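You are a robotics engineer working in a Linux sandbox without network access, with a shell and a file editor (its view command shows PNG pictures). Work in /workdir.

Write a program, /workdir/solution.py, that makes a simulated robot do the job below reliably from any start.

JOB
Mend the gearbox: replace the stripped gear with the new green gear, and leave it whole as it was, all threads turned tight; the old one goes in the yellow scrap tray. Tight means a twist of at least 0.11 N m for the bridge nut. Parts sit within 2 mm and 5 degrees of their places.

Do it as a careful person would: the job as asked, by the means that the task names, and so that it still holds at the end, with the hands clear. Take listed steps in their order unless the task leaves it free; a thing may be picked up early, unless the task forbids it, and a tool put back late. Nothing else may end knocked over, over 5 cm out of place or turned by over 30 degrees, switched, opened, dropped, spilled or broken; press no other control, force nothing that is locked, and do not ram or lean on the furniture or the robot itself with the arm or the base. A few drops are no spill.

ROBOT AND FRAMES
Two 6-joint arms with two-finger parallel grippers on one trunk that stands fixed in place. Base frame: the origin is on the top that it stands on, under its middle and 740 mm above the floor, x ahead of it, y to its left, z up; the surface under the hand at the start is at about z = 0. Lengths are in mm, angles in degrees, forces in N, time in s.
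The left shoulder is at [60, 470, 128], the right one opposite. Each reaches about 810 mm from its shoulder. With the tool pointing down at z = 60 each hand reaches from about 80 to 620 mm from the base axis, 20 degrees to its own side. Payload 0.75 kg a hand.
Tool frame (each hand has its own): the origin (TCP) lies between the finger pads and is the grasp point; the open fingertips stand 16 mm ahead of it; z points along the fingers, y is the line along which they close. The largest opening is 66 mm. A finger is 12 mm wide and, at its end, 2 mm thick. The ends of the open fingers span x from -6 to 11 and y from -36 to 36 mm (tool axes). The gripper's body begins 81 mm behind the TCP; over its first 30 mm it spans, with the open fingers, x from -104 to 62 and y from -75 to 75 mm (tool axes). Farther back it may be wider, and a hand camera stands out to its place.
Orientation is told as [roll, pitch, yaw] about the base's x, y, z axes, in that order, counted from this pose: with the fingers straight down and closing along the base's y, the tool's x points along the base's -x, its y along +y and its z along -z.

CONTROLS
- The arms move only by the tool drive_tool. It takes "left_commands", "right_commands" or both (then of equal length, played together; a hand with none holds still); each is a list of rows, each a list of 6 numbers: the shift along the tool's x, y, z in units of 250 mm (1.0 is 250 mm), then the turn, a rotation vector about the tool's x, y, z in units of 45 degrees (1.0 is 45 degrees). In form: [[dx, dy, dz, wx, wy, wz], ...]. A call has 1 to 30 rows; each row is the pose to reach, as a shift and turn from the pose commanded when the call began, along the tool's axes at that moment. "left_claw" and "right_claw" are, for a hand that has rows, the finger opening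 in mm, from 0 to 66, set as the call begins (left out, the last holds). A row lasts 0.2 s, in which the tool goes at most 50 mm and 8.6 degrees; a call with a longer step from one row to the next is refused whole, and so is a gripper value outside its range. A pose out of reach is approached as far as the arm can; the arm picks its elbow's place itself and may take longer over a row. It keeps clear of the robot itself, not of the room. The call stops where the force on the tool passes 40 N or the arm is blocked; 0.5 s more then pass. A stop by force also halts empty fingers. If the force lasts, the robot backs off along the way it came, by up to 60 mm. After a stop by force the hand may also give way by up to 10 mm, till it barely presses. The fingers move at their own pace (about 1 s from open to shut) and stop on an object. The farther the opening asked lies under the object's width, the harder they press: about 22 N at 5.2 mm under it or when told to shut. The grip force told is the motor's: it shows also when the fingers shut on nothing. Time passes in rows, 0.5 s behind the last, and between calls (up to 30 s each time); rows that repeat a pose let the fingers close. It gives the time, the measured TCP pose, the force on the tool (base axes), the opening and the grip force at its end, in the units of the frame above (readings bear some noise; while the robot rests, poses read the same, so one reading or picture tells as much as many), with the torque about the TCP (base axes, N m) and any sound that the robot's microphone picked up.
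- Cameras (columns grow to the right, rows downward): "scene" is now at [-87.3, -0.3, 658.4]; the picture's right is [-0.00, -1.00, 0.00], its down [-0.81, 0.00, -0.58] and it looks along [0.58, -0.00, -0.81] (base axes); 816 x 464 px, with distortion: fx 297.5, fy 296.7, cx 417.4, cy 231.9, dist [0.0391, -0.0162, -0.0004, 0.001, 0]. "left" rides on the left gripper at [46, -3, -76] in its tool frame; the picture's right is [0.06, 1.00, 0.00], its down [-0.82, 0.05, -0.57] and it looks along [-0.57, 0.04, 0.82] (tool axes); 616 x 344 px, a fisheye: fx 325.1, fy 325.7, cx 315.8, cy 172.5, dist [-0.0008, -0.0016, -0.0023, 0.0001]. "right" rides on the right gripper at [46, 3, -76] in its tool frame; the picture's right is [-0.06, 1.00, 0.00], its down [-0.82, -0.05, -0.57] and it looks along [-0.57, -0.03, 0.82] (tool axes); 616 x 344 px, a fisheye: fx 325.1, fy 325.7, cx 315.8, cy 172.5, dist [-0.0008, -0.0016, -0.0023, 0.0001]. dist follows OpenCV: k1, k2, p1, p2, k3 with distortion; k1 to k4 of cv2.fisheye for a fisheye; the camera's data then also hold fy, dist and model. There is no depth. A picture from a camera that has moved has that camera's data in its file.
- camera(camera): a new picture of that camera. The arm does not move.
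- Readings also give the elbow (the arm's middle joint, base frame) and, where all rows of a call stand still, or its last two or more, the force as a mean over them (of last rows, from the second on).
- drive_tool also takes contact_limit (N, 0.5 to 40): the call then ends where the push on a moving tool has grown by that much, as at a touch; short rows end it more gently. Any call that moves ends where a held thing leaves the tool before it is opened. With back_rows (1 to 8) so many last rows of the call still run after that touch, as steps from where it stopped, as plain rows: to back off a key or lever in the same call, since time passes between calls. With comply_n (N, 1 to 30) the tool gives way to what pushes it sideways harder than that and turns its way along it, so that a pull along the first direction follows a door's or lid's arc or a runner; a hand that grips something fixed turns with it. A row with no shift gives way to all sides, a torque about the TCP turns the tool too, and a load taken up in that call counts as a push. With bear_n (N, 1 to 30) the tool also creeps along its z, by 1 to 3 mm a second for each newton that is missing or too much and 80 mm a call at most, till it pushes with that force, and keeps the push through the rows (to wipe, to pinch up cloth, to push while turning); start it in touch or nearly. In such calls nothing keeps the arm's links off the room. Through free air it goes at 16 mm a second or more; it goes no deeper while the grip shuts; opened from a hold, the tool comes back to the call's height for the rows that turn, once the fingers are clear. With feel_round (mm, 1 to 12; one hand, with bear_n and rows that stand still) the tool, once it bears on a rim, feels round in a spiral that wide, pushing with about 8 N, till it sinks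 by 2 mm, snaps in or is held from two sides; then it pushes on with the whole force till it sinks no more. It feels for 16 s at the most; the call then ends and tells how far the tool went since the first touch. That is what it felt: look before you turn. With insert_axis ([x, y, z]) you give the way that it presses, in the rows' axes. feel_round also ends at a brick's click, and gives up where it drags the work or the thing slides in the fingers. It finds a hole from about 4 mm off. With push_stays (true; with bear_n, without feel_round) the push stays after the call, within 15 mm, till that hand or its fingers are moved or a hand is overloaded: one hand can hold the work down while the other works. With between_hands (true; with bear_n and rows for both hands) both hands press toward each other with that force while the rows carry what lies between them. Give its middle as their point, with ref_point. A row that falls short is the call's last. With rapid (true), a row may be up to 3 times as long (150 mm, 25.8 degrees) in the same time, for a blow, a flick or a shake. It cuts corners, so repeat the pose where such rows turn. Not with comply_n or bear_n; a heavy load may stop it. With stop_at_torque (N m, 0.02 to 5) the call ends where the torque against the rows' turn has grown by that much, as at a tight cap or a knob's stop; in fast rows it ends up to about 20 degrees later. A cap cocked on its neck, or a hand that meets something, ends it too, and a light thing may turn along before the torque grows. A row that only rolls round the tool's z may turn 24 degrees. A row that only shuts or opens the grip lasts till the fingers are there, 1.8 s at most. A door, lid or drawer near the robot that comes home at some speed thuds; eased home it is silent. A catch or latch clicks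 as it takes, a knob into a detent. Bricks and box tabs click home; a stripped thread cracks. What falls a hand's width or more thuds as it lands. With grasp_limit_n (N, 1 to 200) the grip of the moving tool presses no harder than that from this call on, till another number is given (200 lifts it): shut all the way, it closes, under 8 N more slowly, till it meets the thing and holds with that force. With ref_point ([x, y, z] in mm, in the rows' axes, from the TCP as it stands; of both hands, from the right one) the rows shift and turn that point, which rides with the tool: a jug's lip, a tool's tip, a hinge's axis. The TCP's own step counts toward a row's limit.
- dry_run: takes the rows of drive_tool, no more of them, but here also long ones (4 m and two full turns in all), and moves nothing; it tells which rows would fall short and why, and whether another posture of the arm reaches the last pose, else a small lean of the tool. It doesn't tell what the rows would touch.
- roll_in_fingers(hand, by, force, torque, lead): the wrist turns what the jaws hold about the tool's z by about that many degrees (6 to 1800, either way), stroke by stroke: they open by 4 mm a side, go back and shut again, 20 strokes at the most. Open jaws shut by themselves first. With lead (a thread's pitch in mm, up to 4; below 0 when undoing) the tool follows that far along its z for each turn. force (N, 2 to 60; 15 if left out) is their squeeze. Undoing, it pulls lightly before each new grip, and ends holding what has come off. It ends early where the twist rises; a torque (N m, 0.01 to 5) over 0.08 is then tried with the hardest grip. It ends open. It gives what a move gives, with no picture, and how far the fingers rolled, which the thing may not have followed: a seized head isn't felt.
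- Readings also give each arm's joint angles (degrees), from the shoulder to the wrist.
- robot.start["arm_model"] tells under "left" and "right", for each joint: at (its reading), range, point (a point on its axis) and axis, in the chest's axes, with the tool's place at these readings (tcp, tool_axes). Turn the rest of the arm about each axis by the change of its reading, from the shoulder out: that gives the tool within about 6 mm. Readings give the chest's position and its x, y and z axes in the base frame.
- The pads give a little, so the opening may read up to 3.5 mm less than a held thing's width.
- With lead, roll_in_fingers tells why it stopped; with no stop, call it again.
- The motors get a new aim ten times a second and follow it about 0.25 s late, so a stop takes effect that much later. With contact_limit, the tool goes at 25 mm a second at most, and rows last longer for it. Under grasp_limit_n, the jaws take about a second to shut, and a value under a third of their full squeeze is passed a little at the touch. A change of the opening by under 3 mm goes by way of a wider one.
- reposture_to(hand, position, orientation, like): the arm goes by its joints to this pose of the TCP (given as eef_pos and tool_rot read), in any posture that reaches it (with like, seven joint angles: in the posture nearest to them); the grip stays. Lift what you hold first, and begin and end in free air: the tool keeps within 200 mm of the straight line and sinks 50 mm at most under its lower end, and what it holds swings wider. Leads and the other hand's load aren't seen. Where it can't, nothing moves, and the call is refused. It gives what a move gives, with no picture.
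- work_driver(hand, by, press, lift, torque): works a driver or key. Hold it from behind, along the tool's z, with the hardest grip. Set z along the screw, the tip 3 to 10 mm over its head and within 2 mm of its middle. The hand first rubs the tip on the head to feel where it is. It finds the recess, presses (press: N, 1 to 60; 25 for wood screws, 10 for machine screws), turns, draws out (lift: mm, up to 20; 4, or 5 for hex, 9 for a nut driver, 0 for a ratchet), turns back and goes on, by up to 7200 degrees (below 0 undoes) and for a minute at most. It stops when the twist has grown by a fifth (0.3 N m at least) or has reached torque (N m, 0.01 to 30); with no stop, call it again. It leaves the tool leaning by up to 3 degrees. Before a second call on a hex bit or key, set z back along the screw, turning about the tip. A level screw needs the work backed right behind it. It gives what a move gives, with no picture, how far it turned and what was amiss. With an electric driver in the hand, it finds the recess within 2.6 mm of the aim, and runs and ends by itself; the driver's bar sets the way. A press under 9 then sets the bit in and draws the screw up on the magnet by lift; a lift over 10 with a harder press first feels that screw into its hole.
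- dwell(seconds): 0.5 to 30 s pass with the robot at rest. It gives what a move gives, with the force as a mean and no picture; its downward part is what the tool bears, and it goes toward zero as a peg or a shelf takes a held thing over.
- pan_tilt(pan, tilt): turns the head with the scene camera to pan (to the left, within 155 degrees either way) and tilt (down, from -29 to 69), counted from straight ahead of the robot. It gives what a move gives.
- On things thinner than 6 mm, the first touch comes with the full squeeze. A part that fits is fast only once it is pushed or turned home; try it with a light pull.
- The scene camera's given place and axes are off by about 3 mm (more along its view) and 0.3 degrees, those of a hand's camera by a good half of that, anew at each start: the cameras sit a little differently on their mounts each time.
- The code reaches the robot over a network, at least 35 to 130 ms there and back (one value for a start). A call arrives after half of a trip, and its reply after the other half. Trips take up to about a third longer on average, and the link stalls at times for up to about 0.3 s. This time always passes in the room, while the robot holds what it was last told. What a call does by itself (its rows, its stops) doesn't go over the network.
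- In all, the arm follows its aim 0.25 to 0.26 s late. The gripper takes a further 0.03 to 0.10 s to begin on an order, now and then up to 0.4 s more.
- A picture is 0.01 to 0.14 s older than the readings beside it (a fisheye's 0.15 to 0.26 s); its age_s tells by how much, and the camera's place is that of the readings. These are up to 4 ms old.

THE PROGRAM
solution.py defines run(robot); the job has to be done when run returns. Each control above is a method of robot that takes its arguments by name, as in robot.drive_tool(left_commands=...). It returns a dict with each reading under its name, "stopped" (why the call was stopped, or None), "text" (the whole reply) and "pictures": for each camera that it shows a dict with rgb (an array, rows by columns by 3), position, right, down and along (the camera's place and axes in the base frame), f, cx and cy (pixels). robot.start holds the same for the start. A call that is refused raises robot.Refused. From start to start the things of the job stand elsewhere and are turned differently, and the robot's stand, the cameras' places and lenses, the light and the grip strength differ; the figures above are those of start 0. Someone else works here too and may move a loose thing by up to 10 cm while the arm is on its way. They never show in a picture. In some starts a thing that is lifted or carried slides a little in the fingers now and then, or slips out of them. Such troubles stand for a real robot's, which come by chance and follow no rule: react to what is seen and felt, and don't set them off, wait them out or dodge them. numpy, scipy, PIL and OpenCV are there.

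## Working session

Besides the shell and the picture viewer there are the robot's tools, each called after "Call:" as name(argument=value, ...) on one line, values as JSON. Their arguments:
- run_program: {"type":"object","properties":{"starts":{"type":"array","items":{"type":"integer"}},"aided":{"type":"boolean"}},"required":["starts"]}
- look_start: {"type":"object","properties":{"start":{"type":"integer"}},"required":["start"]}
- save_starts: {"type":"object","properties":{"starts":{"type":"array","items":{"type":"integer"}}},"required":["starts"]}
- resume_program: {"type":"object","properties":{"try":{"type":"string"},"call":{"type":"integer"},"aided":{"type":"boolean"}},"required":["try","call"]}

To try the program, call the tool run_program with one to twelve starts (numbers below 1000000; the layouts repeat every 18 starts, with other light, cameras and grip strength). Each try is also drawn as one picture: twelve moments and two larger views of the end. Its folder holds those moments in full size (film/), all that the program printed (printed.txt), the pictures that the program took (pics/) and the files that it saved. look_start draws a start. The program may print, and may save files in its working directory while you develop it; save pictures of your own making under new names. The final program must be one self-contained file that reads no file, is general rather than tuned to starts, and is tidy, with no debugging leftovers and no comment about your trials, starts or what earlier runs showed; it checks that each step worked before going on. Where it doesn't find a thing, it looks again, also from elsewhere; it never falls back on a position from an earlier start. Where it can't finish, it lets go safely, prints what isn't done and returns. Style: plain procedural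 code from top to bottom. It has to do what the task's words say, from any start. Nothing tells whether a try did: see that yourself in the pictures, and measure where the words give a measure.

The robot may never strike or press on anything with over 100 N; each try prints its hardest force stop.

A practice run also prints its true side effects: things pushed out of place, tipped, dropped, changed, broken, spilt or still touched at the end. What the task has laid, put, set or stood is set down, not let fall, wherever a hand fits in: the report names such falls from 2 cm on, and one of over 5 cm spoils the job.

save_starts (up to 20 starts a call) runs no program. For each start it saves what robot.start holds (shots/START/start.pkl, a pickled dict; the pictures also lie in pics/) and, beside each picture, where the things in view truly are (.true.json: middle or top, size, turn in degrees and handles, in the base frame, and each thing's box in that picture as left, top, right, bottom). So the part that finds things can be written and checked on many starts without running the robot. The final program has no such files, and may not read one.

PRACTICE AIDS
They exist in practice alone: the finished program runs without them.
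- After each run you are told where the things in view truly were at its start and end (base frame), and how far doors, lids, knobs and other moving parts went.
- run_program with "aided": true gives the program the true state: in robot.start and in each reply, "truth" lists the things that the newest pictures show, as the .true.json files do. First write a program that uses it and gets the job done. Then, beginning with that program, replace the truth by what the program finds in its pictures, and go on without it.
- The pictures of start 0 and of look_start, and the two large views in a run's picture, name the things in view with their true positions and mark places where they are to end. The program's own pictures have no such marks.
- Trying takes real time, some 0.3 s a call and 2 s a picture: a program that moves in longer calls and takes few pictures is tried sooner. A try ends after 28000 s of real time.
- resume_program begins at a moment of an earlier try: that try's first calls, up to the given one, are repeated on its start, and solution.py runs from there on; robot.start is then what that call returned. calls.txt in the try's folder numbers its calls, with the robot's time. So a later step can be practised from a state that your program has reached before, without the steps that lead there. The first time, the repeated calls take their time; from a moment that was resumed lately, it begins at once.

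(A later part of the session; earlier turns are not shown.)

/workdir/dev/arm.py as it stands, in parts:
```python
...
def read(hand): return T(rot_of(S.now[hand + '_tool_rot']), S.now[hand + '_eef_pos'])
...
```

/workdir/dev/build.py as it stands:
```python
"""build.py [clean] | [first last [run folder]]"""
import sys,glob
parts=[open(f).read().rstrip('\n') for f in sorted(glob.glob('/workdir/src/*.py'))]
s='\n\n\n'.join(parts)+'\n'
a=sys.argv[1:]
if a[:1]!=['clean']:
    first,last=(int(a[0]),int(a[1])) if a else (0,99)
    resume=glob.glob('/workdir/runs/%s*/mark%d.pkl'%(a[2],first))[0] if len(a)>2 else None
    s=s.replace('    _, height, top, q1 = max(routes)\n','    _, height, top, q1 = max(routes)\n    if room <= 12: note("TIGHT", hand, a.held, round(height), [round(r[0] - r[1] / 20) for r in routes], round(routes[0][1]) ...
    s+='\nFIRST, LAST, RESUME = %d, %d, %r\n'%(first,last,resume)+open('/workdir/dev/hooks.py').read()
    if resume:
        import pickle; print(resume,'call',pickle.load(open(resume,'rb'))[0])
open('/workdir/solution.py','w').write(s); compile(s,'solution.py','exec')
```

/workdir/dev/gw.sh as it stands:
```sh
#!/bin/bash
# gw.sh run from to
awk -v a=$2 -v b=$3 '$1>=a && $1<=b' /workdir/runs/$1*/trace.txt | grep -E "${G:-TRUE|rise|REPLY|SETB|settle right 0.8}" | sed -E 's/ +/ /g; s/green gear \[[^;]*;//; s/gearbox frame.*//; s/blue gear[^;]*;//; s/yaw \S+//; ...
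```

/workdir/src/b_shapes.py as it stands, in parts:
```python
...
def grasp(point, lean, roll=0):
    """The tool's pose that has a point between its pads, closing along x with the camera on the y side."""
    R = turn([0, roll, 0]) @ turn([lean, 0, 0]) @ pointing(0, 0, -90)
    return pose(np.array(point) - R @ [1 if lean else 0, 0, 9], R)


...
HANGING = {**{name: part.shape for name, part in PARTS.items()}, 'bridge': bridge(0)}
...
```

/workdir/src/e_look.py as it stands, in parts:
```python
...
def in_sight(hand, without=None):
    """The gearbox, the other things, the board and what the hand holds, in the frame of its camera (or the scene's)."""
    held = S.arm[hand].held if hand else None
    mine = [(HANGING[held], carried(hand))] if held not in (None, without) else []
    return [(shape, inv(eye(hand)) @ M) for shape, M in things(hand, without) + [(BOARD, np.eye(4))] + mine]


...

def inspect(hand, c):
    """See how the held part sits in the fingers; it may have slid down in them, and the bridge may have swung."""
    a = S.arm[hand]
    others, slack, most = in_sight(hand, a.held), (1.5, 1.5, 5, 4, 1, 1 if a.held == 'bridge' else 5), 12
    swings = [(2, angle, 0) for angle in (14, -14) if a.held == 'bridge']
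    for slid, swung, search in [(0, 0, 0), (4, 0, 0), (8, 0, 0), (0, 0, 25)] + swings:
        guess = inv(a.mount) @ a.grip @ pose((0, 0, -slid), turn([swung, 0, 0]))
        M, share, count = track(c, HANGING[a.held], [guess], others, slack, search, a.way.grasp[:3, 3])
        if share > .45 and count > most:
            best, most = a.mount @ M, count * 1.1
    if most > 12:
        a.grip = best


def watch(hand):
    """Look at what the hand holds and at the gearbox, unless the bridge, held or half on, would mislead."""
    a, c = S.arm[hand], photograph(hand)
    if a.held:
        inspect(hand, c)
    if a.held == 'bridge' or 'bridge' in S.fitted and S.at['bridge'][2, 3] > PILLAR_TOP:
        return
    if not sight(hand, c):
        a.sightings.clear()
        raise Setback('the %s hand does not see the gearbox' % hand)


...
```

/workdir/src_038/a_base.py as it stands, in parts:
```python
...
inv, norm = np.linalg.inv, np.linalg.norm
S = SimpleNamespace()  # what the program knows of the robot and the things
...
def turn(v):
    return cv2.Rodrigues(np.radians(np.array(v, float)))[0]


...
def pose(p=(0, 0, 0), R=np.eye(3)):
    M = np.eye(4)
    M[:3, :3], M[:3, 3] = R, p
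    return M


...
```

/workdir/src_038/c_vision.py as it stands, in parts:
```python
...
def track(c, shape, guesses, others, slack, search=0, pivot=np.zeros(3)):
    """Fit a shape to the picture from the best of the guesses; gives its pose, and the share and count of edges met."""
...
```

```bash
cd /workdir && grep -E "TIGHT|inspect|SETB" runs/043_start162/trace.txt | cut -c1-170; grep -n "fingers\|gap(\|max(routes" src/d_arm.py | tail -3; G="TRUE|SETB|settle left|touch" W=150 dev/gw.sh 039_start164 0 700 | grep -B8 -A3 SETB;  G="TRUE|SETB|rise|lower|inspect" W=170 dev/gw.sh 039_start166 300 420
```

```text
 371  546s  inspect right -> 0.12/13 0.24/25 0.37/46 0.20/22 0.70/78 0.04/3 off [  0.4  -0.5  -1.6 -16.5  -0.   -0.2]
 371  546s  SETBACK the bridge has tipped in the fingers
 371  546s    TIGHT right bridge 161 [4, 6, 4, -8, -16, -21, -20, -19, -19, -18, -17] 149
 375  551s   inspect right -> 0.78/94 0.74/90 0.73/88 0.78/94 0.26/29 0.67/82 off [  0.1  -0.8  -2.4 -16.9  -0.1   0. ]
 400  577s   inspect right -> 0.62/68 0.63/69 0.64/70 0.62/68 0.26/33 0.76/82 off [ 0.3 -2.5 -0.4  1.6  0.  -0.1]
 400  577s   TIGHT right bridge 195 [-8, 1, 9, 9, 9, 1, -11, -21, -21, -21, -21] 147
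 404  582s  inspect right -> 0.75/66 0.71/65 0.63/64 0.76/68 0.44/48 0.21/18 off [-0.  -2.2 -0.2  0.9 -0.1  0.1]
 406  584s   inspect right -> 0.62/60 0.61/62 0.51/52 0.62/60 0.15/17 0.22/20 off [-0.2 -2.2 -0.6  0.6 -0.1  0.3]
 417  595s  inspect right -> 0.70/64 0.67/64 0.63/60 0.65/60 0.22/26 0.42/31 off [ 0.2 -2.3 -1.4 -0.2 -0.1 -0. ]
211:    _, height, top, q1 = max(routes)
218:        fingers(hand, opening)
225:    if norm(gap(tool(hand), goal)) > 30:
572 settle left 1.6   F[-1.6 1. -2.8] 
573 settle left 1.5   F[ 1.5 -1.6 -0.5] 
575 settle left 1.1   F[-1.3 1.4 0.8] 
580 settle left 1.6   F[-0.2 0. -2.4] 
581 settle left 1.5   F[-1.5 1. -1.8] 
584 settle left 1.1   F[ 3. -2.6 -0.5] 
589 settle left 1.6   F[ 1. -0.6 -3. ] 
590 settle left 1.5   F[-0.3 1.3 -1.5] 
594 SETBACK something is in the way of the left hand
599 TRUE  bridge nut [0, 90, 91] t0
601 settle left 1.5   F[-2. 1.8 0.5] 
602 settle left 1.0   F[-2. 1.8 0.5] 
309 TRUE white gear [85, -82, 56] t11; bridge [86, -38, 66] t11; pulley [85, -78, 77] t11
309 inspect -> 0.64/62 0.66/64 0.66/63 0.64/62 off [-0.1 -0.2 -0.3 -0.2 0.3 0. ]
313 TRUE white gear [-1, -40, 124] t1; bridge [0, 1, 142] t1; pulley [0, -40, 145] t1
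313 inspect -> 0.78/63 0.76/62 0.69/58 0.77/63 off [ 0.2 -0.5 0.7 0.1 0.3 -0.2]
315 TRUE white gear [-1, -42, 113] t1; bridge [0, -1, 131] t1; pulley [0, -42, 135] t1
315 inspect -> 0.76/75 0.72/71 0.75/74 0.77/77 off [ 0.2 -0.4 0.8 0.3 0.4 -0.1]
323 TRUE white gear [-2, -41, 108] t1; bridge [-1, 0, 121] t1; pulley [-2, -42, 130] t1
323 rise -> 5.2 0.94/32 0.97/33 0.97/33 0.11/4
327 TRUE white gear [-3, -44, 113] t2; bridge [-2, -2, 131] t2; pulley [-3, -44, 135] t2
327 inspect -> 0.69/59 0.73/72 0.68/60 0.72/61 off [ 0.5 0.4 1.7 1.1 0.5 -0.3]
335 TRUE white gear [-3, -41, 108] t2; bridge [-2, -1, 122] t2; pulley [-2, -42, 130] t2
335 rise -> 4.6 0.86/32 0.86/32 0.89/33 0.17/6
339 TRUE white gear [-1, -41, 113] t2; bridge [0, 1, 132] t2; pulley [0, -41, 135] t2
339 inspect -> 0.66/57 0.66/57 0.70/69 0.66/57 off [ 0.8 1.3 2.8 1.9 0.5 -0.6]
344 TRUE white gear [0, -39, 108] t3; bridge [1, 1, 124] t2; pulley [0, -40, 130] t3
344 rise -> 3.1 0.71/25 0.71/25 0.69/24 0.11/4
347 TRUE white gear [-3, -38, 114] t2; bridge [-2, 3, 133] t2; pulley [-2, -39, 135] t2
347 inspect -> 0.68/58 0.67/58 0.63/52 0.69/59 off [ 0.9 0.9 3.1 1.7 0.6 -0.6]
351 TRUE white gear [-3, -39, 108] t2; bridge [-2, 2, 124] t2; pulley [-2, -39, 130] t2
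351 rise -> 2.7 0.72/26 0.74/26 0.74/26 0.08/3
352 lower 102.5 -2.0 -0.0 -> 108.3 [ -1. -11. 124.5] tilt[ 0.4 -17.3]  F[0.6 1. 5. ]  held [ -1.9 1.1 108.4][ 0.6 -0.1 0. ]
353 SETBACK the bridge does not go on
357 TRUE white gear [-2, -40, 128] t2; bridge [-1, 2, 145] t2; pulley [-1, -39, 150] t2
357 inspect -> 0.70/64 0.69/60 0.68/59 0.70/64 off [ 0.6 0.8 3.3 4.3 0.6 -0.3]
359 TRUE white gear [-1, -41, 114] t2; bridge [0, 0, 133] t2; pulley [-1, -42, 135] t2
359 inspect -> 0.71/65 0.71/65 0.67/61 0.71/65 off [ 0.6 0.8 3.3 4.5 0.6 -0.3]
367 TRUE white gear [-1, -40, 108] t3; bridge [0, 1, 123] t2; pulley [0, -41, 130] t3
367 rise -> 4.9 0.76/25 0.73/24 0.76/25 0.73/24
370 TRUE white gear [-2, -43, 115] t2; bridge [-1, -2, 134] t2; pulley [-1, -43, 136] t2
370 inspect -> 0.70/55 0.66/51 0.59/47 0.68/54 off [ 0.7 0.6 2.9 4.1 0.7 -0.3]
377 TRUE white gear [-1, -41, 108] t5; bridge [0, -1, 124] t2; pulley [0, -43, 130] t5
377 rise -> 4.0 0.73/24 0.73/24 0.73/24 0.14/5
380 TRUE white gear [0, -40, 113] t2; bridge [0, 1, 132] t2; pulley [1, -40, 135] t2
380 inspect -> 0.59/55 0.59/54 0.59/54 0.60/56 off [ 0.5 0.7 3. 4.2 0.7 -0.2]
385 TRUE white gear [2, -39, 108] t5; bridge [2, 1, 123] t2; pulley [2, -41, 130] t5
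385 rise -> 4.6 0.45/14 0.58/18 0.68/21 0.03/1
389 TRUE white gear [-2, -39, 115] t2; bridge [-2, 1, 134] t2; pulley [-2, -40, 137] t2
389 inspect -> 0.53/45 0.46/42 0.48/46 0.52/44 off [0.1 0.7 3.4 4.5 0.7 0. ]
397 TRUE white gear [-3, -40, 108] t5; bridge [-3, 1, 123] t2; pulley [-4, -41, 130] t5
397 rise -> 5.5 0.68/25 0.70/26 0.76/28 0.11/4
401 TRUE white gear [-2, -42, 113] t2; bridge [-1, -2, 132] t2; pulley [-1, -43, 135] t2
401 inspect -> 0.62/50 0.65/51 0.52/46 0.63/51 off [ 0.4 0.6 2.6 4.1 0.7 -0.1]
407 TRUE white gear [1, -42, 103] t3; bridge [1, -2, 122] t2; pulley [1, -43, 125] t2
407 rise -> 0.9 0.74/23 0.78/25 0.75/24 0.06/2
408 lower 102.5 0.7 -2.3 -> 103.1 [ 1.8 -14.9 118.3] tilt[ 0.8 -19.3]  F[-1.3 0.2 0.8]  held [ 1.2 -2.3 103.1][0.2 0.2 0.1]
410 TRUE white gear [0, -41, 91] t1; bridge [1, 1, 109] t2; pulley [1, -41, 112] t1
410 inspect -> 0.65/57 0.65/57 0.62/53 0.64/57 off [ 0.2 1. 1.2 3.3 0.8 -0.1]
414 lower 86.0 -0.3 -0.6 -> 93.71 [ 1.1 -11.7 107.5] tilt[ 0.5 -19.2]  F[-0.7 -1.5 9.9]  held [ 0.8 0.5 93.7][ 0.8 -0.3 0. ]
415 lower 84.7 -0.3 -0.6 -> 93.73 [ 1.3 -11.6 107.5] tilt[ 0.4 -19.3]  F[-2.3 -3.8 11.1]  held [ 1. 0.6 93.7][ 0.9 -0.4 -0.1]
420 lower 86.0 -0.9 -2.0 -> 87.36 [ 0.9 -13.9 101.3] tilt[ 0.6 -18.5]  F[2.1 1.3 0.6]  held [ 0.6 -1.9 87.4][ 0.1 -0.2 -0.1]
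```

```bash
cd /workdir && python3 - <<'E'
def sub(f,a,b):
    s=open(f).read(); assert s.count(a)==1,(f,a,s.count(a)); open(f,'w').write(s.replace(a,b))
s=open('src/e_look.py').read()
i=s.index('def inspect('); j=s.index('def watch(')
s=s[:i]+'''def inspect(hand, c):
    """See how the held part sits in the fingers; it may have slid down in them, or else the bridge may have swung."""
    a = S.arm[hand]
    others, slack, most = in_sight(hand, a.held), (1.5, 1.5, 5, 4, 1, 1 if a.held == 'bridge' else 5), 12
    slides = [(0, 0, 0), (4, 0, 0), (8, 0, 0), (0, 0, 25)]
    swings = [(2, angle, 0) for angle in (14, -14) if a.held == 'bridge']
    for guesses in slides, swings:
        for slid, swung, search in guesses:
            guess = inv(a.mount) @ a.grip @ pose((0, 0, -slid), turn([swung, 0, 0]))
            M, share, count = track(c, HANGING[a.held], [guess], others, slack, search, a.way.grasp[:3, 3])
            if share > .45 and count > most:
                best, most = a.mount @ M, count * 1.1
        if most > 12:
            a.grip = best
            return


'''+s[j:]
open('src/e_look.py','w').write(s)
E
for r in runs/037_* runs/039_*; do echo -n "$(awk '/> guide_white_gear/{g=1} /> feel_in/{g=0} g&&/ rise /{n++} END{print n}' $r/trace.txt) "; done; echo; python3 dev/build.py
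```

```text
1 1 1 1 1 1 1 1  1 2 1 1 1  2 1 1 9 1 1 1 2 1 
```

Call:
run_program(starts=[172,173,174,175,176,177,178,179,180,181,182,183], aided=true)

```text
start 172: the program ran to its end; ended at 866 s after 626 calls; force stops 0; side effects: none; picture: runs/044_start172/film.png
truly, at the start (base frame, mm): blue gear middle [350.0, -13.0, 62.0], turned -90.0 degrees; green gear middle [333.0, -321.0, 30.0], turned 171.0 degrees; white gear middle [350.0, -82.0, 77.0], turned -90.0 degrees; bearing bridge middle [350.0, -40.0, 88.0], turned -90.0 degrees; bridge nut middle [350.0, 50.0, 91.0], turned -90.0 degrees; bridge nut middle [350.0, -130.0, 91.0], turned -90.0 degrees; output pulley middle [350.0, -82.0, 99.0], turned -90.0 degrees; stripped gear middle [350.0, -47.0, 66.0], turned -90.0 degrees; yellow scrap tray top [435.0, 175.0, 22.0], turned -90.0 degrees; motor pinion middle [350.0, 22.0, 59.0], turned to 0.0 degrees (shut 0.0, open 360.0); gearbox frame middle [350.0, -40.0, 56.0], turned -90.0 degrees; yellow scrap tray middle [435.0, 175.0, 29.0], turned -90.0 degrees; cream project board middle [365.0, -40.0, 16.0], turned -90.0 degrees; gearbox leaflet middle [635.0, -40.0, 133.0], turned -90.0 degrees
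truly, at the end (base frame, mm): blue gear middle [350.0, -13.0, 62.0], turned -88.0 degrees; green gear middle [350.0, -47.0, 66.0], turned 165.0 degrees; white gear middle [350.0, -81.0, 77.0], turned -123.0 degrees; bearing bridge middle [350.0, -39.0, 88.0], turned -90.0 degrees; bridge nut middle [350.0, 50.0, 91.0], turned 60.0 degrees; bridge nut middle [350.0, -130.0, 91.0], turned 13.0 degrees; output pulley middle [350.0, -81.0, 99.0], turned -123.0 degrees; stripped gear middle [434.0, 175.0, 34.0], turned -130.0 degrees; yellow scrap tray top [435.0, 175.0, 22.0], turned -90.0 degrees; yellow scrap tray middle [435.0, 175.0, 29.0], turned -90.0 degrees; gearbox frame middle [350.0, -40.0, 56.0], turned -90.0 degrees; motor pinion middle [350.0, 22.0, 59.0], turned to -0.0 degrees (shut 0.0, open 360.0); cream project board middle [365.0, -40.0, 16.0], turned -90.0 degrees
truly, parts that move: motor pinion turns from 0 (shut) to 360 (open) degrees: 0 at the start, 0 to 0 on the way, -0 at the end
time 866 calls 626

start 173: the program ran to its end; ended at 974 s after 685 calls; force stops 0; side effects: none; picture: runs/044_start173/film.png
truly, at the start (base frame, mm): blue gear middle [300.0, -63.0, 62.0], turned -90.0 degrees; green gear middle [359.0, -295.0, 30.0], turned 25.0 degrees; white gear middle [300.0, -131.0, 77.0], turned -90.0 degrees; bearing bridge middle [300.0, -90.0, 88.0], turned -90.0 degrees; bridge nut middle [300.0, 0.0, 91.0], turned -90.0 degrees; bridge nut middle [300.0, -180.0, 91.0], turned -90.0 degrees; output pulley middle [300.0, -131.0, 99.0], turned -90.0 degrees; stripped gear middle [300.0, -97.0, 66.0], turned -90.0 degrees; yellow scrap tray top [385.0, 125.0, 22.0], turned -90.0 degrees;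 yellow scrap tray middle [385.0, 125.0, 29.0], turned -90.0 degrees; motor pinion middle [300.0, -28.0, 59.0], turned to 0.0 degrees (shut 0.0, open 360.0); gearbox frame middle [300.0, -90.0, 56.0], turned -90.0 degrees; cream project board middle [315.0, -90.0, 16.0], turned -90.0 degrees; gearbox leaflet middle [585.0, -90.0, 133.0], turned -90.0 degrees
truly, at the end (base frame, mm): blue gear middle [300.0, -62.0, 62.0], turned -90.0 degrees; green gear middle [300.0, -96.0, 66.0], turned 105.0 degrees; white gear middle [300.0, -131.0, 77.0], turned -95.0 degrees; bearing bridge middle [300.0, -89.0, 88.0], turned -90.0 degrees; bridge nut middle [300.0, 1.0, 91.0], turned -100.0 degrees; bridge nut middle [300.0, -179.0, 91.0], turned 56.0 degrees; output pulley middle [300.0, -131.0, 99.0], turned -95.0 degrees; stripped gear middle [386.0, 124.0, 34.0], turned -164.0 degrees; yellow scrap tray top [385.0, 125.0, 22.0], turned -90.0 degrees; gearbox frame middle [300.0, -89.0, 56.0], turned -90.0 degrees; yellow scrap tray middle [385.0, 125.0, 29.0], turned -90.0 degrees; cream project board middle [315.0, -90.0, 16.0], turned -90.0 degrees; motor pinion middle [300.0, -28.0, 59.0], turned to -0.0 degrees (shut 0.0, open 360.0); gearbox leaflet middle [585.0, -90.0, 133.0], turned -90.0 degrees
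truly, parts that move: motor pinion turns from 0 (shut) to 360 (open) degrees: 0 at the start, 0 to 0 on the way, -0 at the end
time 974 calls 685

start 174: the program ran to its end; ended at 898 s after 595 calls; force stops 0; side effects: none; picture: runs/044_start174/film.png
truly, at the start (base frame, mm): blue gear middle [350.0, 37.0, 62.0], turned -90.0 degrees; green gear middle [250.0, 108.0, 30.0], turned -26.0 degrees; white gear middle [350.0, -32.0, 77.0], turned -90.0 degrees; bearing bridge middle [350.0, 10.0, 88.0], turned -90.0 degrees; bridge nut middle [350.0, 100.0, 91.0], turned -90.0 degrees; bridge nut middle [350.0, -80.0, 91.0], turned -90.0 degrees; output pulley middle [350.0, -32.0, 99.0], turned -90.0 degrees; stripped gear middle [350.0, 3.0, 66.0], turned -90.0 degrees; yellow scrap tray top [435.0, 225.0, 22.0], turned -90.0 degrees; motor pinion middle [350.0, 72.0, 59.0], turned to -0.0 degrees (shut 0.0, open 360.0); gearbox frame middle [350.0, 10.0, 56.0], turned -90.0 degrees; yellow scrap tray middle [435.0, 225.0, 29.0], turned -90.0 degrees; cream project board middle [365.0, 10.0, 16.0], turned -90.0 degrees; gearbox leaflet middle [635.0, 10.0, 133.0], turned -90.0 degrees
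truly, at the end (base frame, mm): blue gear middle [350.0, 38.0, 62.0], turned -90.0 degrees; green gear middle [350.0, 3.0, 66.0], turned 15.0 degrees; white gear middle [350.0, -31.0, 77.0], turned -89.0 degrees; bearing bridge middle [351.0, 10.0, 88.0], turned -90.0 degrees; bridge nut middle [350.0, 100.0, 91.0], turned 59.0 degrees; bridge nut middle [350.0, -80.0, 91.0], turned 33.0 degrees; output pulley middle [350.0, -31.0, 99.0], turned -89.0 degrees; stripped gear middle [436.0, 226.0, 34.0], turned -135.0 degrees; yellow scrap tray top [435.0, 225.0, 22.0], turned -90.0 degrees; yellow scrap tray middle [435.0, 225.0, 29.0], turned -90.0 degrees; motor pinion middle [350.0, 72.0, 59.0], turned to -0.0 degrees (shut 0.0, open 360.0); gearbox frame middle [350.0, 10.0, 56.0], turned -90.0 degrees; cream project board middle [365.0, 10.0, 16.0], turned -90.0 degrees; yellow duster middle [134.0, -721.0, 23.0], its own corners [[193.0, -819.0, 13.0], [104.0, -807.0, 20.0], [11.0, -637.0, 21.0], [243.0, -643.0, 29.0]], 37% lying open
truly, parts that move: motor pinion turns from 0 (shut) to 360 (open) degrees: -0 at the start, -0 to -0 on the way, -0 at the end
time 898 calls 595

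start 175: the program ran to its end; ended at 991 s after 707 calls; force stops 0; side effects: none; picture: runs/044_start175/film.png
truly, at the start (base frame, mm): blue gear middle [250.0, 37.0, 62.0], turned -90.0 degrees; green gear middle [162.0, -163.0, 30.0], turned -29.0 degrees; white gear middle [250.0, -32.0, 77.0], turned -90.0 degrees; bearing bridge middle [250.0, 10.0, 88.0], turned -90.0 degrees; bridge nut middle [250.0, 100.0, 91.0], turned -90.0 degrees; bridge nut middle [250.0, -80.0, 91.0], turned -90.0 degrees; output pulley middle [250.0, -32.0, 99.0], turned -90.0 degrees; stripped gear middle [250.0, 3.0, 66.0], turned -90.0 degrees; yellow scrap tray top [244.0, 198.0, 22.0], turned -158.0 degrees; gearbox frame middle [250.0, 10.0, 56.0], turned -90.0 degrees; yellow scrap tray middle [244.0, 198.0, 29.0], turned -158.0 degrees; motor pinion middle [250.0, 72.0, 59.0], turned to 0.0 degrees (shut 0.0, open 360.0); cream project board middle [265.0, 10.0, 16.0], turned -90.0 degrees; gearbox leaflet middle [537.0, 26.0, 133.0], turned -89.0 degrees
truly, at the end (base frame, mm): blue gear middle [250.0, 37.0, 62.0], turned -90.0 degrees; green gear middle [250.0, 2.0, 66.0], turned -45.0 degrees; white gear middle [250.0, -32.0, 77.0], turned -93.0 degrees; bearing bridge middle [250.0, 10.0, 88.0], turned -90.0 degrees; bridge nut middle [250.0, 100.0, 91.0], turned 37.0 degrees; bridge nut middle [250.0, -80.0, 91.0], turned 39.0 degrees; output pulley middle [250.0, -32.0, 99.0], turned -93.0 degrees; stripped gear middle [242.0, 197.0, 34.0], turned -135.0 degrees; yellow scrap tray top [244.0, 198.0, 22.0], turned -158.0 degrees; yellow scrap tray middle [244.0, 198.0, 29.0], turned -158.0 degrees; motor pinion middle [250.0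, 71.0, 59.0], turned to -0.0 degrees (shut 0.0, open 360.0); gearbox frame middle [250.0, 10.0, 56.0], turned -90.0 degrees; cream project board middle [265.0, 10.0, 16.0], turned -90.0 degrees; gearbox leaflet middle [537.0, 26.0, 133.0], turned -89.0 degrees
truly, parts that move: motor pinion turns from 0 (shut) to 360 (open) degrees: 0 at the start, 0 to 0 on the way, -0 at the end
time 991 calls 707

start 176: the program ran to its end; ended at 1003 s after 746 calls; force stops 0; side effects: none; picture: runs/044_start176/film.png
truly, at the start (base frame, mm): blue gear middle [300.0, -63.0, 62.0], turned -90.0 degrees; green gear middle [390.0, -192.0, 30.0], turned -91.0 degrees; white gear middle [300.0, -131.0, 77.0], turned -90.0 degrees; bearing bridge middle [300.0, -90.0, 88.0], turned -90.0 degrees; bridge nut middle [300.0, 0.0, 91.0], turned -90.0 degrees; bridge nut middle [300.0, -180.0, 91.0], turned -90.0 degrees; output pulley middle [300.0, -131.0, 99.0], turned -90.0 degrees; stripped gear middle [300.0, -97.0, 66.0], turned -90.0 degrees; yellow scrap tray top [385.0, 125.0, 22.0], turned -90.0 degrees; yellow scrap tray middle [385.0, 125.0, 29.0], turned -90.0 degrees; motor pinion middle [300.0, -28.0, 59.0], turned to 0.0 degrees (shut 0.0, open 360.0); gearbox frame middle [300.0, -90.0, 56.0], turned -90.0 degrees; cream project board middle [315.0, -90.0, 16.0], turned -90.0 degrees; gearbox leaflet middle [588.0, -107.0, 133.0], turned -90.0 degrees
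truly, at the end (base frame, mm): blue gear middle [301.0, -62.0, 62.0], turned -88.0 degrees; green gear middle [301.0, -97.0, 66.0], turned -119.0 degrees; white gear middle [301.0, -131.0, 77.0], turned -65.0 degrees; bearing bridge middle [301.0, -89.0, 88.0], turned -90.0 degrees; bridge nut middle [301.0, 0.0, 91.0], turned 62.0 degrees; bridge nut middle [301.0, -180.0, 91.0], turned 53.0 degrees; output pulley middle [301.0, -131.0, 99.0], turned -63.0 degrees; stripped gear middle [386.0, 133.0, 34.0], turned -136.0 degrees; yellow scrap tray top [387.0, 134.0, 22.0], turned -88.0 degrees; gearbox frame middle [301.0, -90.0, 56.0], turned -90.0 degrees; yellow scrap tray middle [387.0, 134.0, 29.0], turned -88.0 degrees; cream project board middle [315.0, -90.0, 16.0], turned -90.0 degrees; motor pinion middle [301.0, -28.0, 59.0], turned to -2.6 degrees (shut 0.0, open 360.0); gearbox leaflet middle [588.0, -107.0, 133.0], turned -90.0 degrees
truly, parts that move: motor pinion turns from 0 (shut) to 360 (open) degrees: 0 at the start, -2.6 to 0 on the way, -2.6 at the end
Setback: the left nut slipped out of the fingers
Setback: the right hand cannot get at the bridge
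time 1003 calls 746

start 177: the program ran to its end; ended at 1420 s after 1013 calls; force stops 0; side effects: none; picture: runs/044_start177/film.png
truly, at the start (base frame, mm): blue gear middle [350.0, -13.0, 62.0], turned -90.0 degrees; green gear middle [436.0, 34.0, 30.0], turned -169.0 degrees; white gear middle [350.0, -82.0, 77.0], turned -90.0 degrees; bearing bridge middle [350.0, -40.0, 88.0], turned -90.0 degrees; bridge nut middle [350.0, 50.0, 91.0], turned -90.0 degrees; bridge nut middle [350.0, -130.0, 91.0], turned -90.0 degrees; output pulley middle [350.0, -82.0, 99.0], turned -90.0 degrees; stripped gear middle [350.0, -47.0, 66.0], turned -90.0 degrees; yellow scrap tray top [393.0, 137.0, 22.0], turned -86.0 degrees; motor pinion middle [350.0, 22.0, 59.0], turned to -0.0 degrees (shut 0.0, open 360.0); gearbox frame middle [350.0, -40.0, 56.0], turned -90.0 degrees; yellow scrap tray middle [393.0, 137.0, 29.0], turned -86.0 degrees; cream project board middle [365.0, -40.0, 16.0], turned -90.0 degrees; gearbox leaflet middle [640.0, -53.0, 133.0], turned -89.0 degrees
truly, at the end (base frame, mm): blue gear middle [343.0, -48.0, 62.0], turned -94.0 degrees; green gear middle [340.0, -82.0, 66.0], turned -97.0 degrees; white gear middle [337.0, -116.0, 77.0], turned -92.0 degrees; bearing bridge middle [341.0, -75.0, 88.0], turned -96.0 degrees; bridge nut middle [349.0, 14.0, 91.0], turned -8.0 degrees; bridge nut middle [332.0, -165.0, 91.0], turned 45.0 degrees; output pulley middle [337.0, -116.0, 99.0], turned -92.0 degrees; stripped gear middle [264.0, -77.0, 30.0], turned -106.0 degrees; yellow scrap tray top [393.0, 137.0, 22.0], turned -86.0 degrees; yellow scrap tray middle [393.0, 137.0, 29.0], turned -86.0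 degrees; gearbox frame middle [341.0, -75.0, 56.0], turned -96.0 degrees; motor pinion middle [347.0, -14.0, 59.0], turned to 1.0 degrees (shut 0.0, open 360.0); cream project board middle [365.0, -40.0, 16.0], turned -90.0 degrees; yellow duster middle [134.0, -771.0, 23.0], its own corners [[193.0, -869.0, 13.0], [104.0, -857.0, 20.0], [11.0, -687.0, 21.0], [243.0, -693.0, 29.0]], 37% lying open
truly, parts that move: motor pinion turns from 0 (shut) to 360 (open) degrees: -0 at the start, -0.2 to 1 on the way, 1 at the end
Setback: the right hand does not see the gearbox
Setback: the left hand does not see the gearbox
Setback: the fingers did not get hold of the left nut
Setback: the fingers did not get hold of the left nut
Setback: the left nut is nowhere to be seen
Setback: the left nut is nowhere to be seen
Setback: the left nut is nowhere to be seen
Not done: screw the left nut tight, put the old gear in the tray
time 1420 calls 1013

start 178: the program ran to its end; ended at 925 s after 647 calls; force stops 0; side effects: none; picture: runs/044_start178/film.png
truly, at the start (base frame, mm): blue gear middle [350.0, -63.0, 62.0], turned -90.0 degrees; green gear middle [268.0, -284.0, 30.0], turned -64.0 degrees; white gear middle [350.0, -132.0, 77.0], turned -90.0 degrees; bearing bridge middle [350.0, -90.0, 88.0], turned -90.0 degrees; bridge nut middle [350.0, 0.0, 91.0], turned -90.0 degrees; bridge nut middle [350.0, -180.0, 91.0], turned -90.0 degrees; output pulley middle [350.0, -132.0, 99.0], turned -90.0 degrees; stripped gear middle [350.0, -97.0, 66.0], turned -90.0 degrees; yellow scrap tray top [370.0, 94.0, 22.0], turned -77.0 degrees; motor pinion middle [350.0, -28.0, 59.0], turned to 0.0 degrees (shut 0.0, open 360.0); yellow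 scrap tray middle [370.0, 94.0, 29.0], turned -77.0 degrees; gearbox frame middle [350.0, -90.0, 56.0], turned -90.0 degrees; cream project board middle [365.0, -90.0, 16.0], turned -90.0 degrees; gearbox leaflet middle [640.0, -73.0, 133.0], turned -90.0 degrees
truly, at the end (base frame, mm): blue gear middle [351.0, -63.0, 62.0], turned -90.0 degrees; green gear middle [351.0, -98.0, 66.0], turned 3.0 degrees; white gear middle [351.0, -132.0, 77.0], turned -86.0 degrees; bearing bridge middle [351.0, -90.0, 88.0], turned -90.0 degrees; bridge nut middle [351.0, -1.0, 91.0], turned 38.0 degrees; bridge nut middle [351.0, -181.0, 91.0], turned 65.0 degrees; output pulley middle [351.0, -132.0, 99.0], turned -86.0 degrees; stripped gear middle [372.0, 91.0, 34.0], turned -135.0 degrees; yellow scrap tray top [370.0, 94.0, 22.0], turned -77.0 degrees; yellow scrap tray middle [370.0, 94.0, 29.0], turned -77.0 degrees; gearbox frame middle [351.0, -91.0, 56.0], turned -90.0 degrees; cream project board middle [365.0, -90.0, 16.0], turned -90.0 degrees; motor pinion middle [351.0, -29.0, 59.0], turned to 0.0 degrees (shut 0.0, open 360.0)
truly, parts that move: motor pinion turns from 0 (shut) to 360 (open) degrees: 0 at the start, 0 to 0 on the way, 0 at the end
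time 925 calls 647

start 179: the program ran to its end; ended at 912 s after 618 calls; force stops 0; side effects: none; picture: runs/044_start179/film.png
truly, at the start (base frame, mm): blue gear middle [350.0, -63.0, 62.0], turned -90.0 degrees; green gear middle [333.0, -327.0, 30.0], turned -94.0 degrees; white gear middle [350.0, -132.0, 77.0], turned -90.0 degrees; bearing bridge middle [350.0, -90.0, 88.0], turned -90.0 degrees; bridge nut middle [350.0, 0.0, 91.0], turned -90.0 degrees; bridge nut middle [350.0, -180.0, 91.0], turned -90.0 degrees; output pulley middle [350.0, -132.0, 99.0], turned -90.0 degrees; stripped gear middle [350.0, -97.0, 66.0], turned -90.0 degrees; yellow scrap tray top [435.0, 125.0, 22.0], turned -90.0 degrees; motor pinion middle [350.0, -28.0, 59.0], turned to 0.0 degrees (shut 0.0, open 360.0); gearbox frame middle [350.0, -90.0, 56.0], turned -90.0 degrees; yellow scrap tray middle [435.0, 125.0, 29.0], turned -90.0 degrees; cream project board middle [365.0, -90.0, 16.0], turned -90.0 degrees; gearbox leaflet middle [635.0, -90.0, 133.0], turned -90.0 degrees
truly, at the end (base frame, mm): blue gear middle [351.0, -62.0, 62.0], turned -92.0 degrees; green gear middle [351.0, -97.0, 66.0], turned -87.0 degrees; white gear middle [351.0, -131.0, 77.0], turned -30.0 degrees; bearing bridge middle [351.0, -89.0, 88.0], turned -90.0 degrees; bridge nut middle [351.0, 0.0, 91.0], turned 54.0 degrees; bridge nut middle [351.0, -180.0, 91.0], turned 47.0 degrees; output pulley middle [351.0, -131.0, 99.0], turned -30.0 degrees; stripped gear middle [435.0, 124.0, 34.0], turned -121.0 degrees; yellow scrap tray top [435.0, 125.0, 22.0], turned -90.0 degrees; gearbox frame middle [351.0, -90.0, 56.0], turned -90.0 degrees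; yellow scrap tray middle [435.0, 125.0, 29.0], turned -90.0 degrees; cream project board middle [365.0, -90.0, 16.0], turned -90.0 degrees; motor pinion middle [351.0, -28.0, 59.0], turned to 0.0 degrees (shut 0.0, open 360.0)
truly, parts that move: motor pinion turns from 0 (shut) to 360 (open) degrees: 0 at the start, 0 to 0 on the way, 0 at the end
time 912 calls 618

start 180: the program ran to its end; ended at 843 s after 605 calls; force stops 0; side effects: none; picture: runs/044_start180/film.png
truly, at the start (base frame, mm): blue gear middle [250.0, -13.0, 62.0], turned -90.0 degrees; green gear middle [286.0, -258.0, 30.0], turned 105.0 degrees; white gear middle [250.0, -82.0, 77.0], turned -90.0 degrees; bearing bridge middle [250.0, -40.0, 88.0], turned -90.0 degrees; bridge nut middle [250.0, 50.0, 91.0], turned -90.0 degrees; bridge nut middle [250.0, -130.0, 91.0], turned -90.0 degrees; output pulley middle [250.0, -82.0, 99.0], turned -90.0 degrees; stripped gear middle [250.0, -47.0, 66.0], turned -90.0 degrees; yellow scrap tray top [335.0, 175.0, 22.0], turned -90.0 degrees; motor pinion middle [250.0, 22.0, 59.0], turned to 0.0 degrees (shut 0.0, open 360.0); yellow scrap tray middle [335.0, 175.0, 29.0], turned -90.0 degrees; gearbox frame middle [250.0, -40.0, 56.0], turned -90.0 degrees; cream project board middle [265.0, -40.0, 16.0], turned -90.0 degrees; gearbox leaflet middle [542.0, -32.0, 133.0], turned -89.0 degrees
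truly, at the end (base frame, mm): blue gear middle [250.0, -13.0, 62.0], turned -92.0 degrees; green gear middle [250.0, -48.0, 66.0], turned 107.0 degrees; white gear middle [250.0, -82.0, 77.0], turned -85.0 degrees; bearing bridge middle [250.0, -40.0, 88.0], turned -90.0 degrees; bridge nut middle [251.0, 50.0, 91.0], turned 38.0 degrees; bridge nut middle [250.0, -130.0, 91.0], turned 2.0 degrees; output pulley middle [250.0, -82.0, 99.0], turned -85.0 degrees; stripped gear middle [334.0, 172.0, 34.0], turned -135.0 degrees; yellow scrap tray top [335.0, 175.0, 22.0], turned -90.0 degrees; yellow scrap tray middle [335.0, 175.0, 29.0], turned -90.0 degrees; gearbox frame middle [250.0, -40.0, 56.0], turned -90.0 degrees; motor pinion middle [250.0, 21.0, 59.0], turned to 0.0 degrees (shut 0.0, open 360.0); cream project board middle [265.0, -40.0, 16.0], turned -90.0 degrees; gearbox leaflet middle [542.0, -32.0, 133.0], turned -89.0 degrees
truly, parts that move: motor pinion turns from 0 (shut) to 360 (open) degrees: 0 at the start, 0 to 0 on the way, 0 at the end
time 843 calls 605

start 181: the program ran to its end; ended at 891 s after 621 calls; force stops 0; side effects: none; picture: runs/044_start181/film.png
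truly, at the start (base frame, mm): blue gear middle [350.0, -13.0, 62.0], turned -90.0 degrees; green gear middle [336.0, -252.0, 30.0], turned -56.0 degrees; white gear middle [350.0, -82.0, 77.0], turned -90.0 degrees; bearing bridge middle [350.0, -40.0, 88.0], turned -90.0 degrees; bridge nut middle [350.0, 50.0, 91.0], turned -90.0 degrees; bridge nut middle [350.0, -130.0, 91.0], turned -90.0 degrees; output pulley middle [350.0, -82.0, 99.0], turned -90.0 degrees; stripped gear middle [350.0, -47.0, 66.0], turned -90.0 degrees; yellow scrap tray top [435.0, 175.0, 22.0], turned -90.0 degrees; gearbox frame middle [350.0, -40.0, 56.0], turned -90.0 degrees; motor pinion middle [350.0, 22.0, 59.0], turned to 0.0 degrees (shut 0.0, open 360.0); yellow scrap tray middle [435.0, 175.0, 29.0], turned -90.0 degrees; cream project board middle [365.0, -40.0, 16.0], turned -90.0 degrees; gearbox leaflet middle [635.0, -40.0, 133.0], turned -90.0 degrees
truly, at the end (base frame, mm): blue gear middle [350.0, -13.0, 62.0], turned -90.0 degrees; green gear middle [350.0, -47.0, 66.0], turned -60.0 degrees; white gear middle [350.0, -82.0, 77.0], turned -90.0 degrees; bearing bridge middle [351.0, -40.0, 88.0], turned -90.0 degrees; bridge nut middle [351.0, 50.0, 91.0], turned 58.0 degrees; bridge nut middle [350.0, -130.0, 91.0], turned 43.0 degrees; output pulley middle [350.0, -82.0, 99.0], turned -90.0 degrees; stripped gear middle [435.0, 175.0, 34.0], turned -135.0 degrees; yellow scrap tray top [435.0, 175.0, 22.0], turned -90.0 degrees; yellow scrap tray middle [435.0, 175.0, 29.0], turned -90.0 degrees; gearbox frame middle [350.0, -40.0, 56.0], turned -90.0 degrees; motor pinion middle [350.0, 21.0, 59.0], turned to -0.0 degrees (shut 0.0, open 360.0); cream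 project board middle [365.0, -40.0, 16.0], turned -90.0 degrees
truly, parts that move: motor pinion turns from 0 (shut) to 360 (open) degrees: 0 at the start, 0 to 0 on the way, -0 at the end
time 891 calls 621

start 182: the program ran to its end; ended at 734 s after 529 calls; force stops 0; side effects: none; picture: runs/044_start182/film.png
truly, at the start (base frame, mm): blue gear middle [350.0, -13.0, 62.0], turned -90.0 degrees; green gear middle [374.0, -196.0, 30.0], turned -151.0 degrees; white gear middle [350.0, -82.0, 77.0], turned -90.0 degrees; bearing bridge middle [350.0, -40.0, 88.0], turned -90.0 degrees; bridge nut middle [350.0, 50.0, 91.0], turned -90.0 degrees; bridge nut middle [350.0, -130.0, 91.0], turned -90.0 degrees; output pulley middle [350.0, -82.0, 99.0], turned -90.0 degrees; stripped gear middle [350.0, -47.0, 66.0], turned -90.0 degrees; yellow scrap tray top [435.0, 175.0, 22.0], turned -90.0 degrees; motor pinion middle [350.0, 22.0, 59.0], turned to 0.0 degrees (shut 0.0, open 360.0); gearbox frame middle [350.0, -40.0, 56.0], turned -90.0 degrees; yellow scrap tray middle [435.0, 175.0, 29.0], turned -90.0 degrees; cream project board middle [365.0, -40.0, 16.0], turned -90.0 degrees; gearbox leaflet middle [641.0, -52.0, 133.0], turned -90.0 degrees
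truly, at the end (base frame, mm): blue gear middle [350.0, -13.0, 62.0], turned -90.0 degrees; green gear middle [350.0, -47.0, 66.0], turned -150.0 degrees; white gear middle [350.0, -81.0, 77.0], turned -97.0 degrees; bearing bridge middle [350.0, -39.0, 88.0], turned -90.0 degrees; bridge nut middle [263.0, 99.0, 24.0], turned 97.0 degrees; bridge nut middle [245.0, -118.0, 27.0], turned -179.0 degrees; output pulley middle [350.0, -81.0, 99.0], turned -97.0 degrees; stripped gear middle [261.0, 0.0, 30.0], turned -90.0 degrees; yellow scrap tray top [435.0, 175.0, 22.0], turned -90.0 degrees; yellow scrap tray middle [435.0, 175.0, 29.0], turned -90.0 degrees; motor pinion middle [350.0, 22.0, 59.0], turned to -0.0 degrees (shut 0.0, open 360.0); gearbox frame middle [350.0, -40.0, 56.0], turned -90.0 degrees; cream project board middle [365.0, -40.0, 16.0], turned -90.0 degrees
truly, parts that move: motor pinion turns from 0 (shut) to 360 (open) degrees: 0 at the start, 0 to 0 on the way, -0 at the end
Setback: the fingers did not get hold of the right nut
Setback: the right nut does not show clearly
Setback: the left hand cannot get at the right nut
Setback: the right hand cannot get at the right nut
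Setback: the left hand cannot get at the right nut
Setback: the right hand cannot get at the right nut
Setback: the left hand cannot get at the right nut
Not done: screw the right nut tight, screw the left nut tight, put the old gear in the tray
time 734 calls 529

start 183: the program ran to its end; ended at 912 s after 638 calls; force stops 0; side effects: none; picture: runs/044_start183/film.png
truly, at the start (base frame, mm): blue gear middle [300.0, -63.0, 62.0], turned -90.0 degrees; green gear middle [230.0, -338.0, 30.0], turned 14.0 degrees; white gear middle [300.0, -132.0, 77.0], turned -90.0 degrees; bearing bridge middle [300.0, -90.0, 88.0], turned -90.0 degrees; bridge nut middle [300.0, 0.0, 91.0], turned -90.0 degrees; bridge nut middle [300.0, -180.0, 91.0], turned -90.0 degrees; output pulley middle [300.0, -132.0, 99.0], turned -90.0 degrees; stripped gear middle [300.0, -97.0, 66.0], turned -90.0 degrees; yellow scrap tray top [385.0, 125.0, 22.0], turned -90.0 degrees; yellow scrap tray middle [385.0, 125.0, 29.0], turned -90.0 degrees; motor pinion middle [300.0, -28.0, 59.0], turned to 0.0 degrees (shut 0.0, open 360.0); gearbox frame middle [300.0, -90.0, 56.0], turned -90.0 degrees; cream project board middle [315.0, -90.0, 16.0], turned -90.0 degrees; gearbox leaflet middle [585.0, -90.0, 133.0], turned -90.0 degrees
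truly, at the end (base frame, mm): blue gear middle [300.0, -62.0, 62.0], turned -90.0 degrees; green gear middle [300.0, -97.0, 66.0], turned 75.0 degrees; white gear middle [300.0, -131.0, 77.0], turned -85.0 degrees; bearing bridge middle [300.0, -89.0, 88.0], turned -90.0 degrees; bridge nut middle [300.0, 0.0, 91.0], turned 22.0 degrees; bridge nut middle [300.0, -180.0, 91.0], turned 31.0 degrees; output pulley middle [300.0, -131.0, 99.0], turned -85.0 degrees; stripped gear middle [388.0, 124.0, 34.0], turned -164.0 degrees; yellow scrap tray top [385.0, 125.0, 22.0], turned -90.0 degrees; yellow scrap tray middle [385.0, 125.0, 29.0], turned -90.0 degrees; gearbox frame middle [300.0, -90.0, 56.0], turned -90.0 degrees; cream project board middle [315.0, -90.0, 16.0], turned -90.0 degrees; motor pinion middle [300.0, -28.0, 59.0], turned to -0.0 degrees (shut 0.0, open 360.0); gearbox leaflet middle [585.0, -90.0, 133.0], turned -90.0 degrees
truly, parts that move: motor pinion turns from 0 (shut) to 360 (open) degrees: 0 at the start, 0 to 0 on the way, -0 at the end
time 912 calls 638
```

```bash
cd /workdir && grep -h TIGHT runs/044_*/trace.txt | cut -c1-140 | head -40; echo; grep -E "STEP|SETB|REPLY" runs/044_start177/trace.txt | cut -c1-160; grep -o -E "^ *[0-9]+|gearbox frame \[[^]]*\] y-?[0-9]+ t[0-9]+" runs/044_start177/trace.txt | grep -B1 frame | grep -v "^--" | paste - -; echo;  grep -E "STEP|SETB|REPLY" runs/044_start182/trace.txt | cut -c1-160
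```

```text
 268  402s    TIGHT right old gear 236 [-23, -23, -23, -23, -24, -21, -10, -4, -1, -1, -1] 116
 280  426s    TIGHT right None 203 [0, 0, 5, 3, 3, 3, 3, 3, 3, 3, 3] 83
 256  395s    TIGHT right None 203 [-7, -7, -10, -10, -11, -9, -7, -7, -6, -4, 5] 83
 270  419s   TIGHT right new gear 244 [-25, -23, -25, -24, -25, -14, -8, 0, 2, 3, 5] 124
 382  529s   TIGHT right bridge 194 [-1, 6, 6, 6, 6, 0, -12, -21, -21, -21, -20] 146
 233  362s    TIGHT right old gear 237 [-20, -22, -22, -22, -22, -22, -13, -5, 4, 4, 4] 117
 249  378s    TIGHT right old gear 236 [-21, -21, -21, -21, -21, -21, -11, -4, 4, 4, 4] 116
 255  381s    TIGHT right old gear 237 [-24, -24, -24, -24, -24, -21, -10, -4, -1, -1, -1] 117
 269  408s    TIGHT right None 203 [5, 5, 5, 5, 5, 5, 10, 10, 10, 10, 10] 83

   1    1s  STEP 0 find_things
  35   48s  STEP 1 take_off left nut
 140  213s  STEP 2 take_off right nut
 233  365s  STEP 3 take_off bridge
 261  407s  STEP 4 take_off old gear
 285  434s  STEP 5 fit_gear new gear
 321  496s  STEP 6 fit_bridge bridge
 373  551s  STEP 7 screw_on right nut
 493  734s   REPLY ['stopped in row 14 (right hand): the torque grew by the amount asked; the commanded pose is now the measured one']
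 504  750s  STEP 8 screw_on left nut
 626  925s   REPLY ['stopped in row 12 (left hand): the torque grew by the amount asked; the commanded pose is now the measured one']
 640  943s  SETBACK the right hand does not see the gearbox
 640  943s  STEP 8 screw_on left nut
 658  972s  SETBACK the left hand does not see the gearbox
 658  972s  STEP 8 screw_on left nut
 680 1000s   REPLY ['stopped in row 6 (left hand): the torque grew by the amount asked; the commanded pose is now the measured one']
 714 1039s   REPLY ['stopped in row 3 (left hand): the torque grew by the amount asked; the commanded pose is now the measured one']
 746 1077s  SETBACK the fingers did not get hold of the left nut
 746 1077s  STEP 8 screw_on left nut
 761 1099s   REPLY ['stopped in row 3 (left hand): the torque grew by the amount asked; the commanded pose is now the measured one']
 796 1138s   REPLY ['stopped in row 10 (left hand): the held thing left the tool; the commanded pose is now the measured one']
 835 1186s  SETBACK the fingers did not get hold of the left nut
 835 1186s  STEP 8 screw_on left nut
 900 1272s  SETBACK the left nut is nowhere to be seen
 900 1272s  STEP 8 screw_on left nut
 950 1337s  SETBACK the left nut is nowhere to be seen
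 950 1337s  STEP 8 screw_on left nut
1010 1415s  SETBACK the left nut is nowhere to be seen
   8	gearbox frame [0, 0, 56] y-90 t0
 512	gearbox frame [1, 1, 56] y-90 t0
 556	gearbox frame [1, 0, 56] y-90 t0
 640	gearbox frame [-2, -20, 86] y-92 t17
 644	gearbox frame [-18, -28, 56] y-101 t0
 694	gearbox frame [-20, -34, 56] y-102 t0
 728	gearbox frame [-19, -43, 56] y-101 t0
 753	gearbox frame [-18, -43, 56] y-101 t0
 775	gearbox frame [-12, -50, 56] y-97 t0
 810	gearbox frame [-9, -35, 56] y-96 t0

   1    1s  STEP 0 find_things
   4    8s  STEP 1 take_off left nut
 118  178s  STEP 2 take_off right nut
 236  355s  STEP 3 take_off bridge
 260  392s  STEP 4 take_off old gear
 285  421s  STEP 5 fit_gear new gear
 323  465s  STEP 6 fit_bridge bridge
 369  512s  STEP 7 screw_on right nut
 410  560s  SETBACK the fingers did not get hold of the right nut
 410  560s  STEP 7 screw_on right nut
 456  620s  SETBACK the right nut does not show clearly
 456  620s  STEP 7 screw_on right nut
 466  636s  SETBACK the left hand cannot get at the right nut
 466  636s  STEP 7 screw_on right nut
 490  670s  SETBACK the right hand cannot get at the right nut
 490  670s  STEP 7 screw_on right nut
 496  681s  SETBACK the left hand cannot get at the right nut
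 496  681s  STEP 7 screw_on right nut
 520  715s  SETBACK the right hand cannot get at the right nut
 520  715s  STEP 7 screw_on right nut
 526  727s  SETBACK the left hand cannot get at the right nut
```

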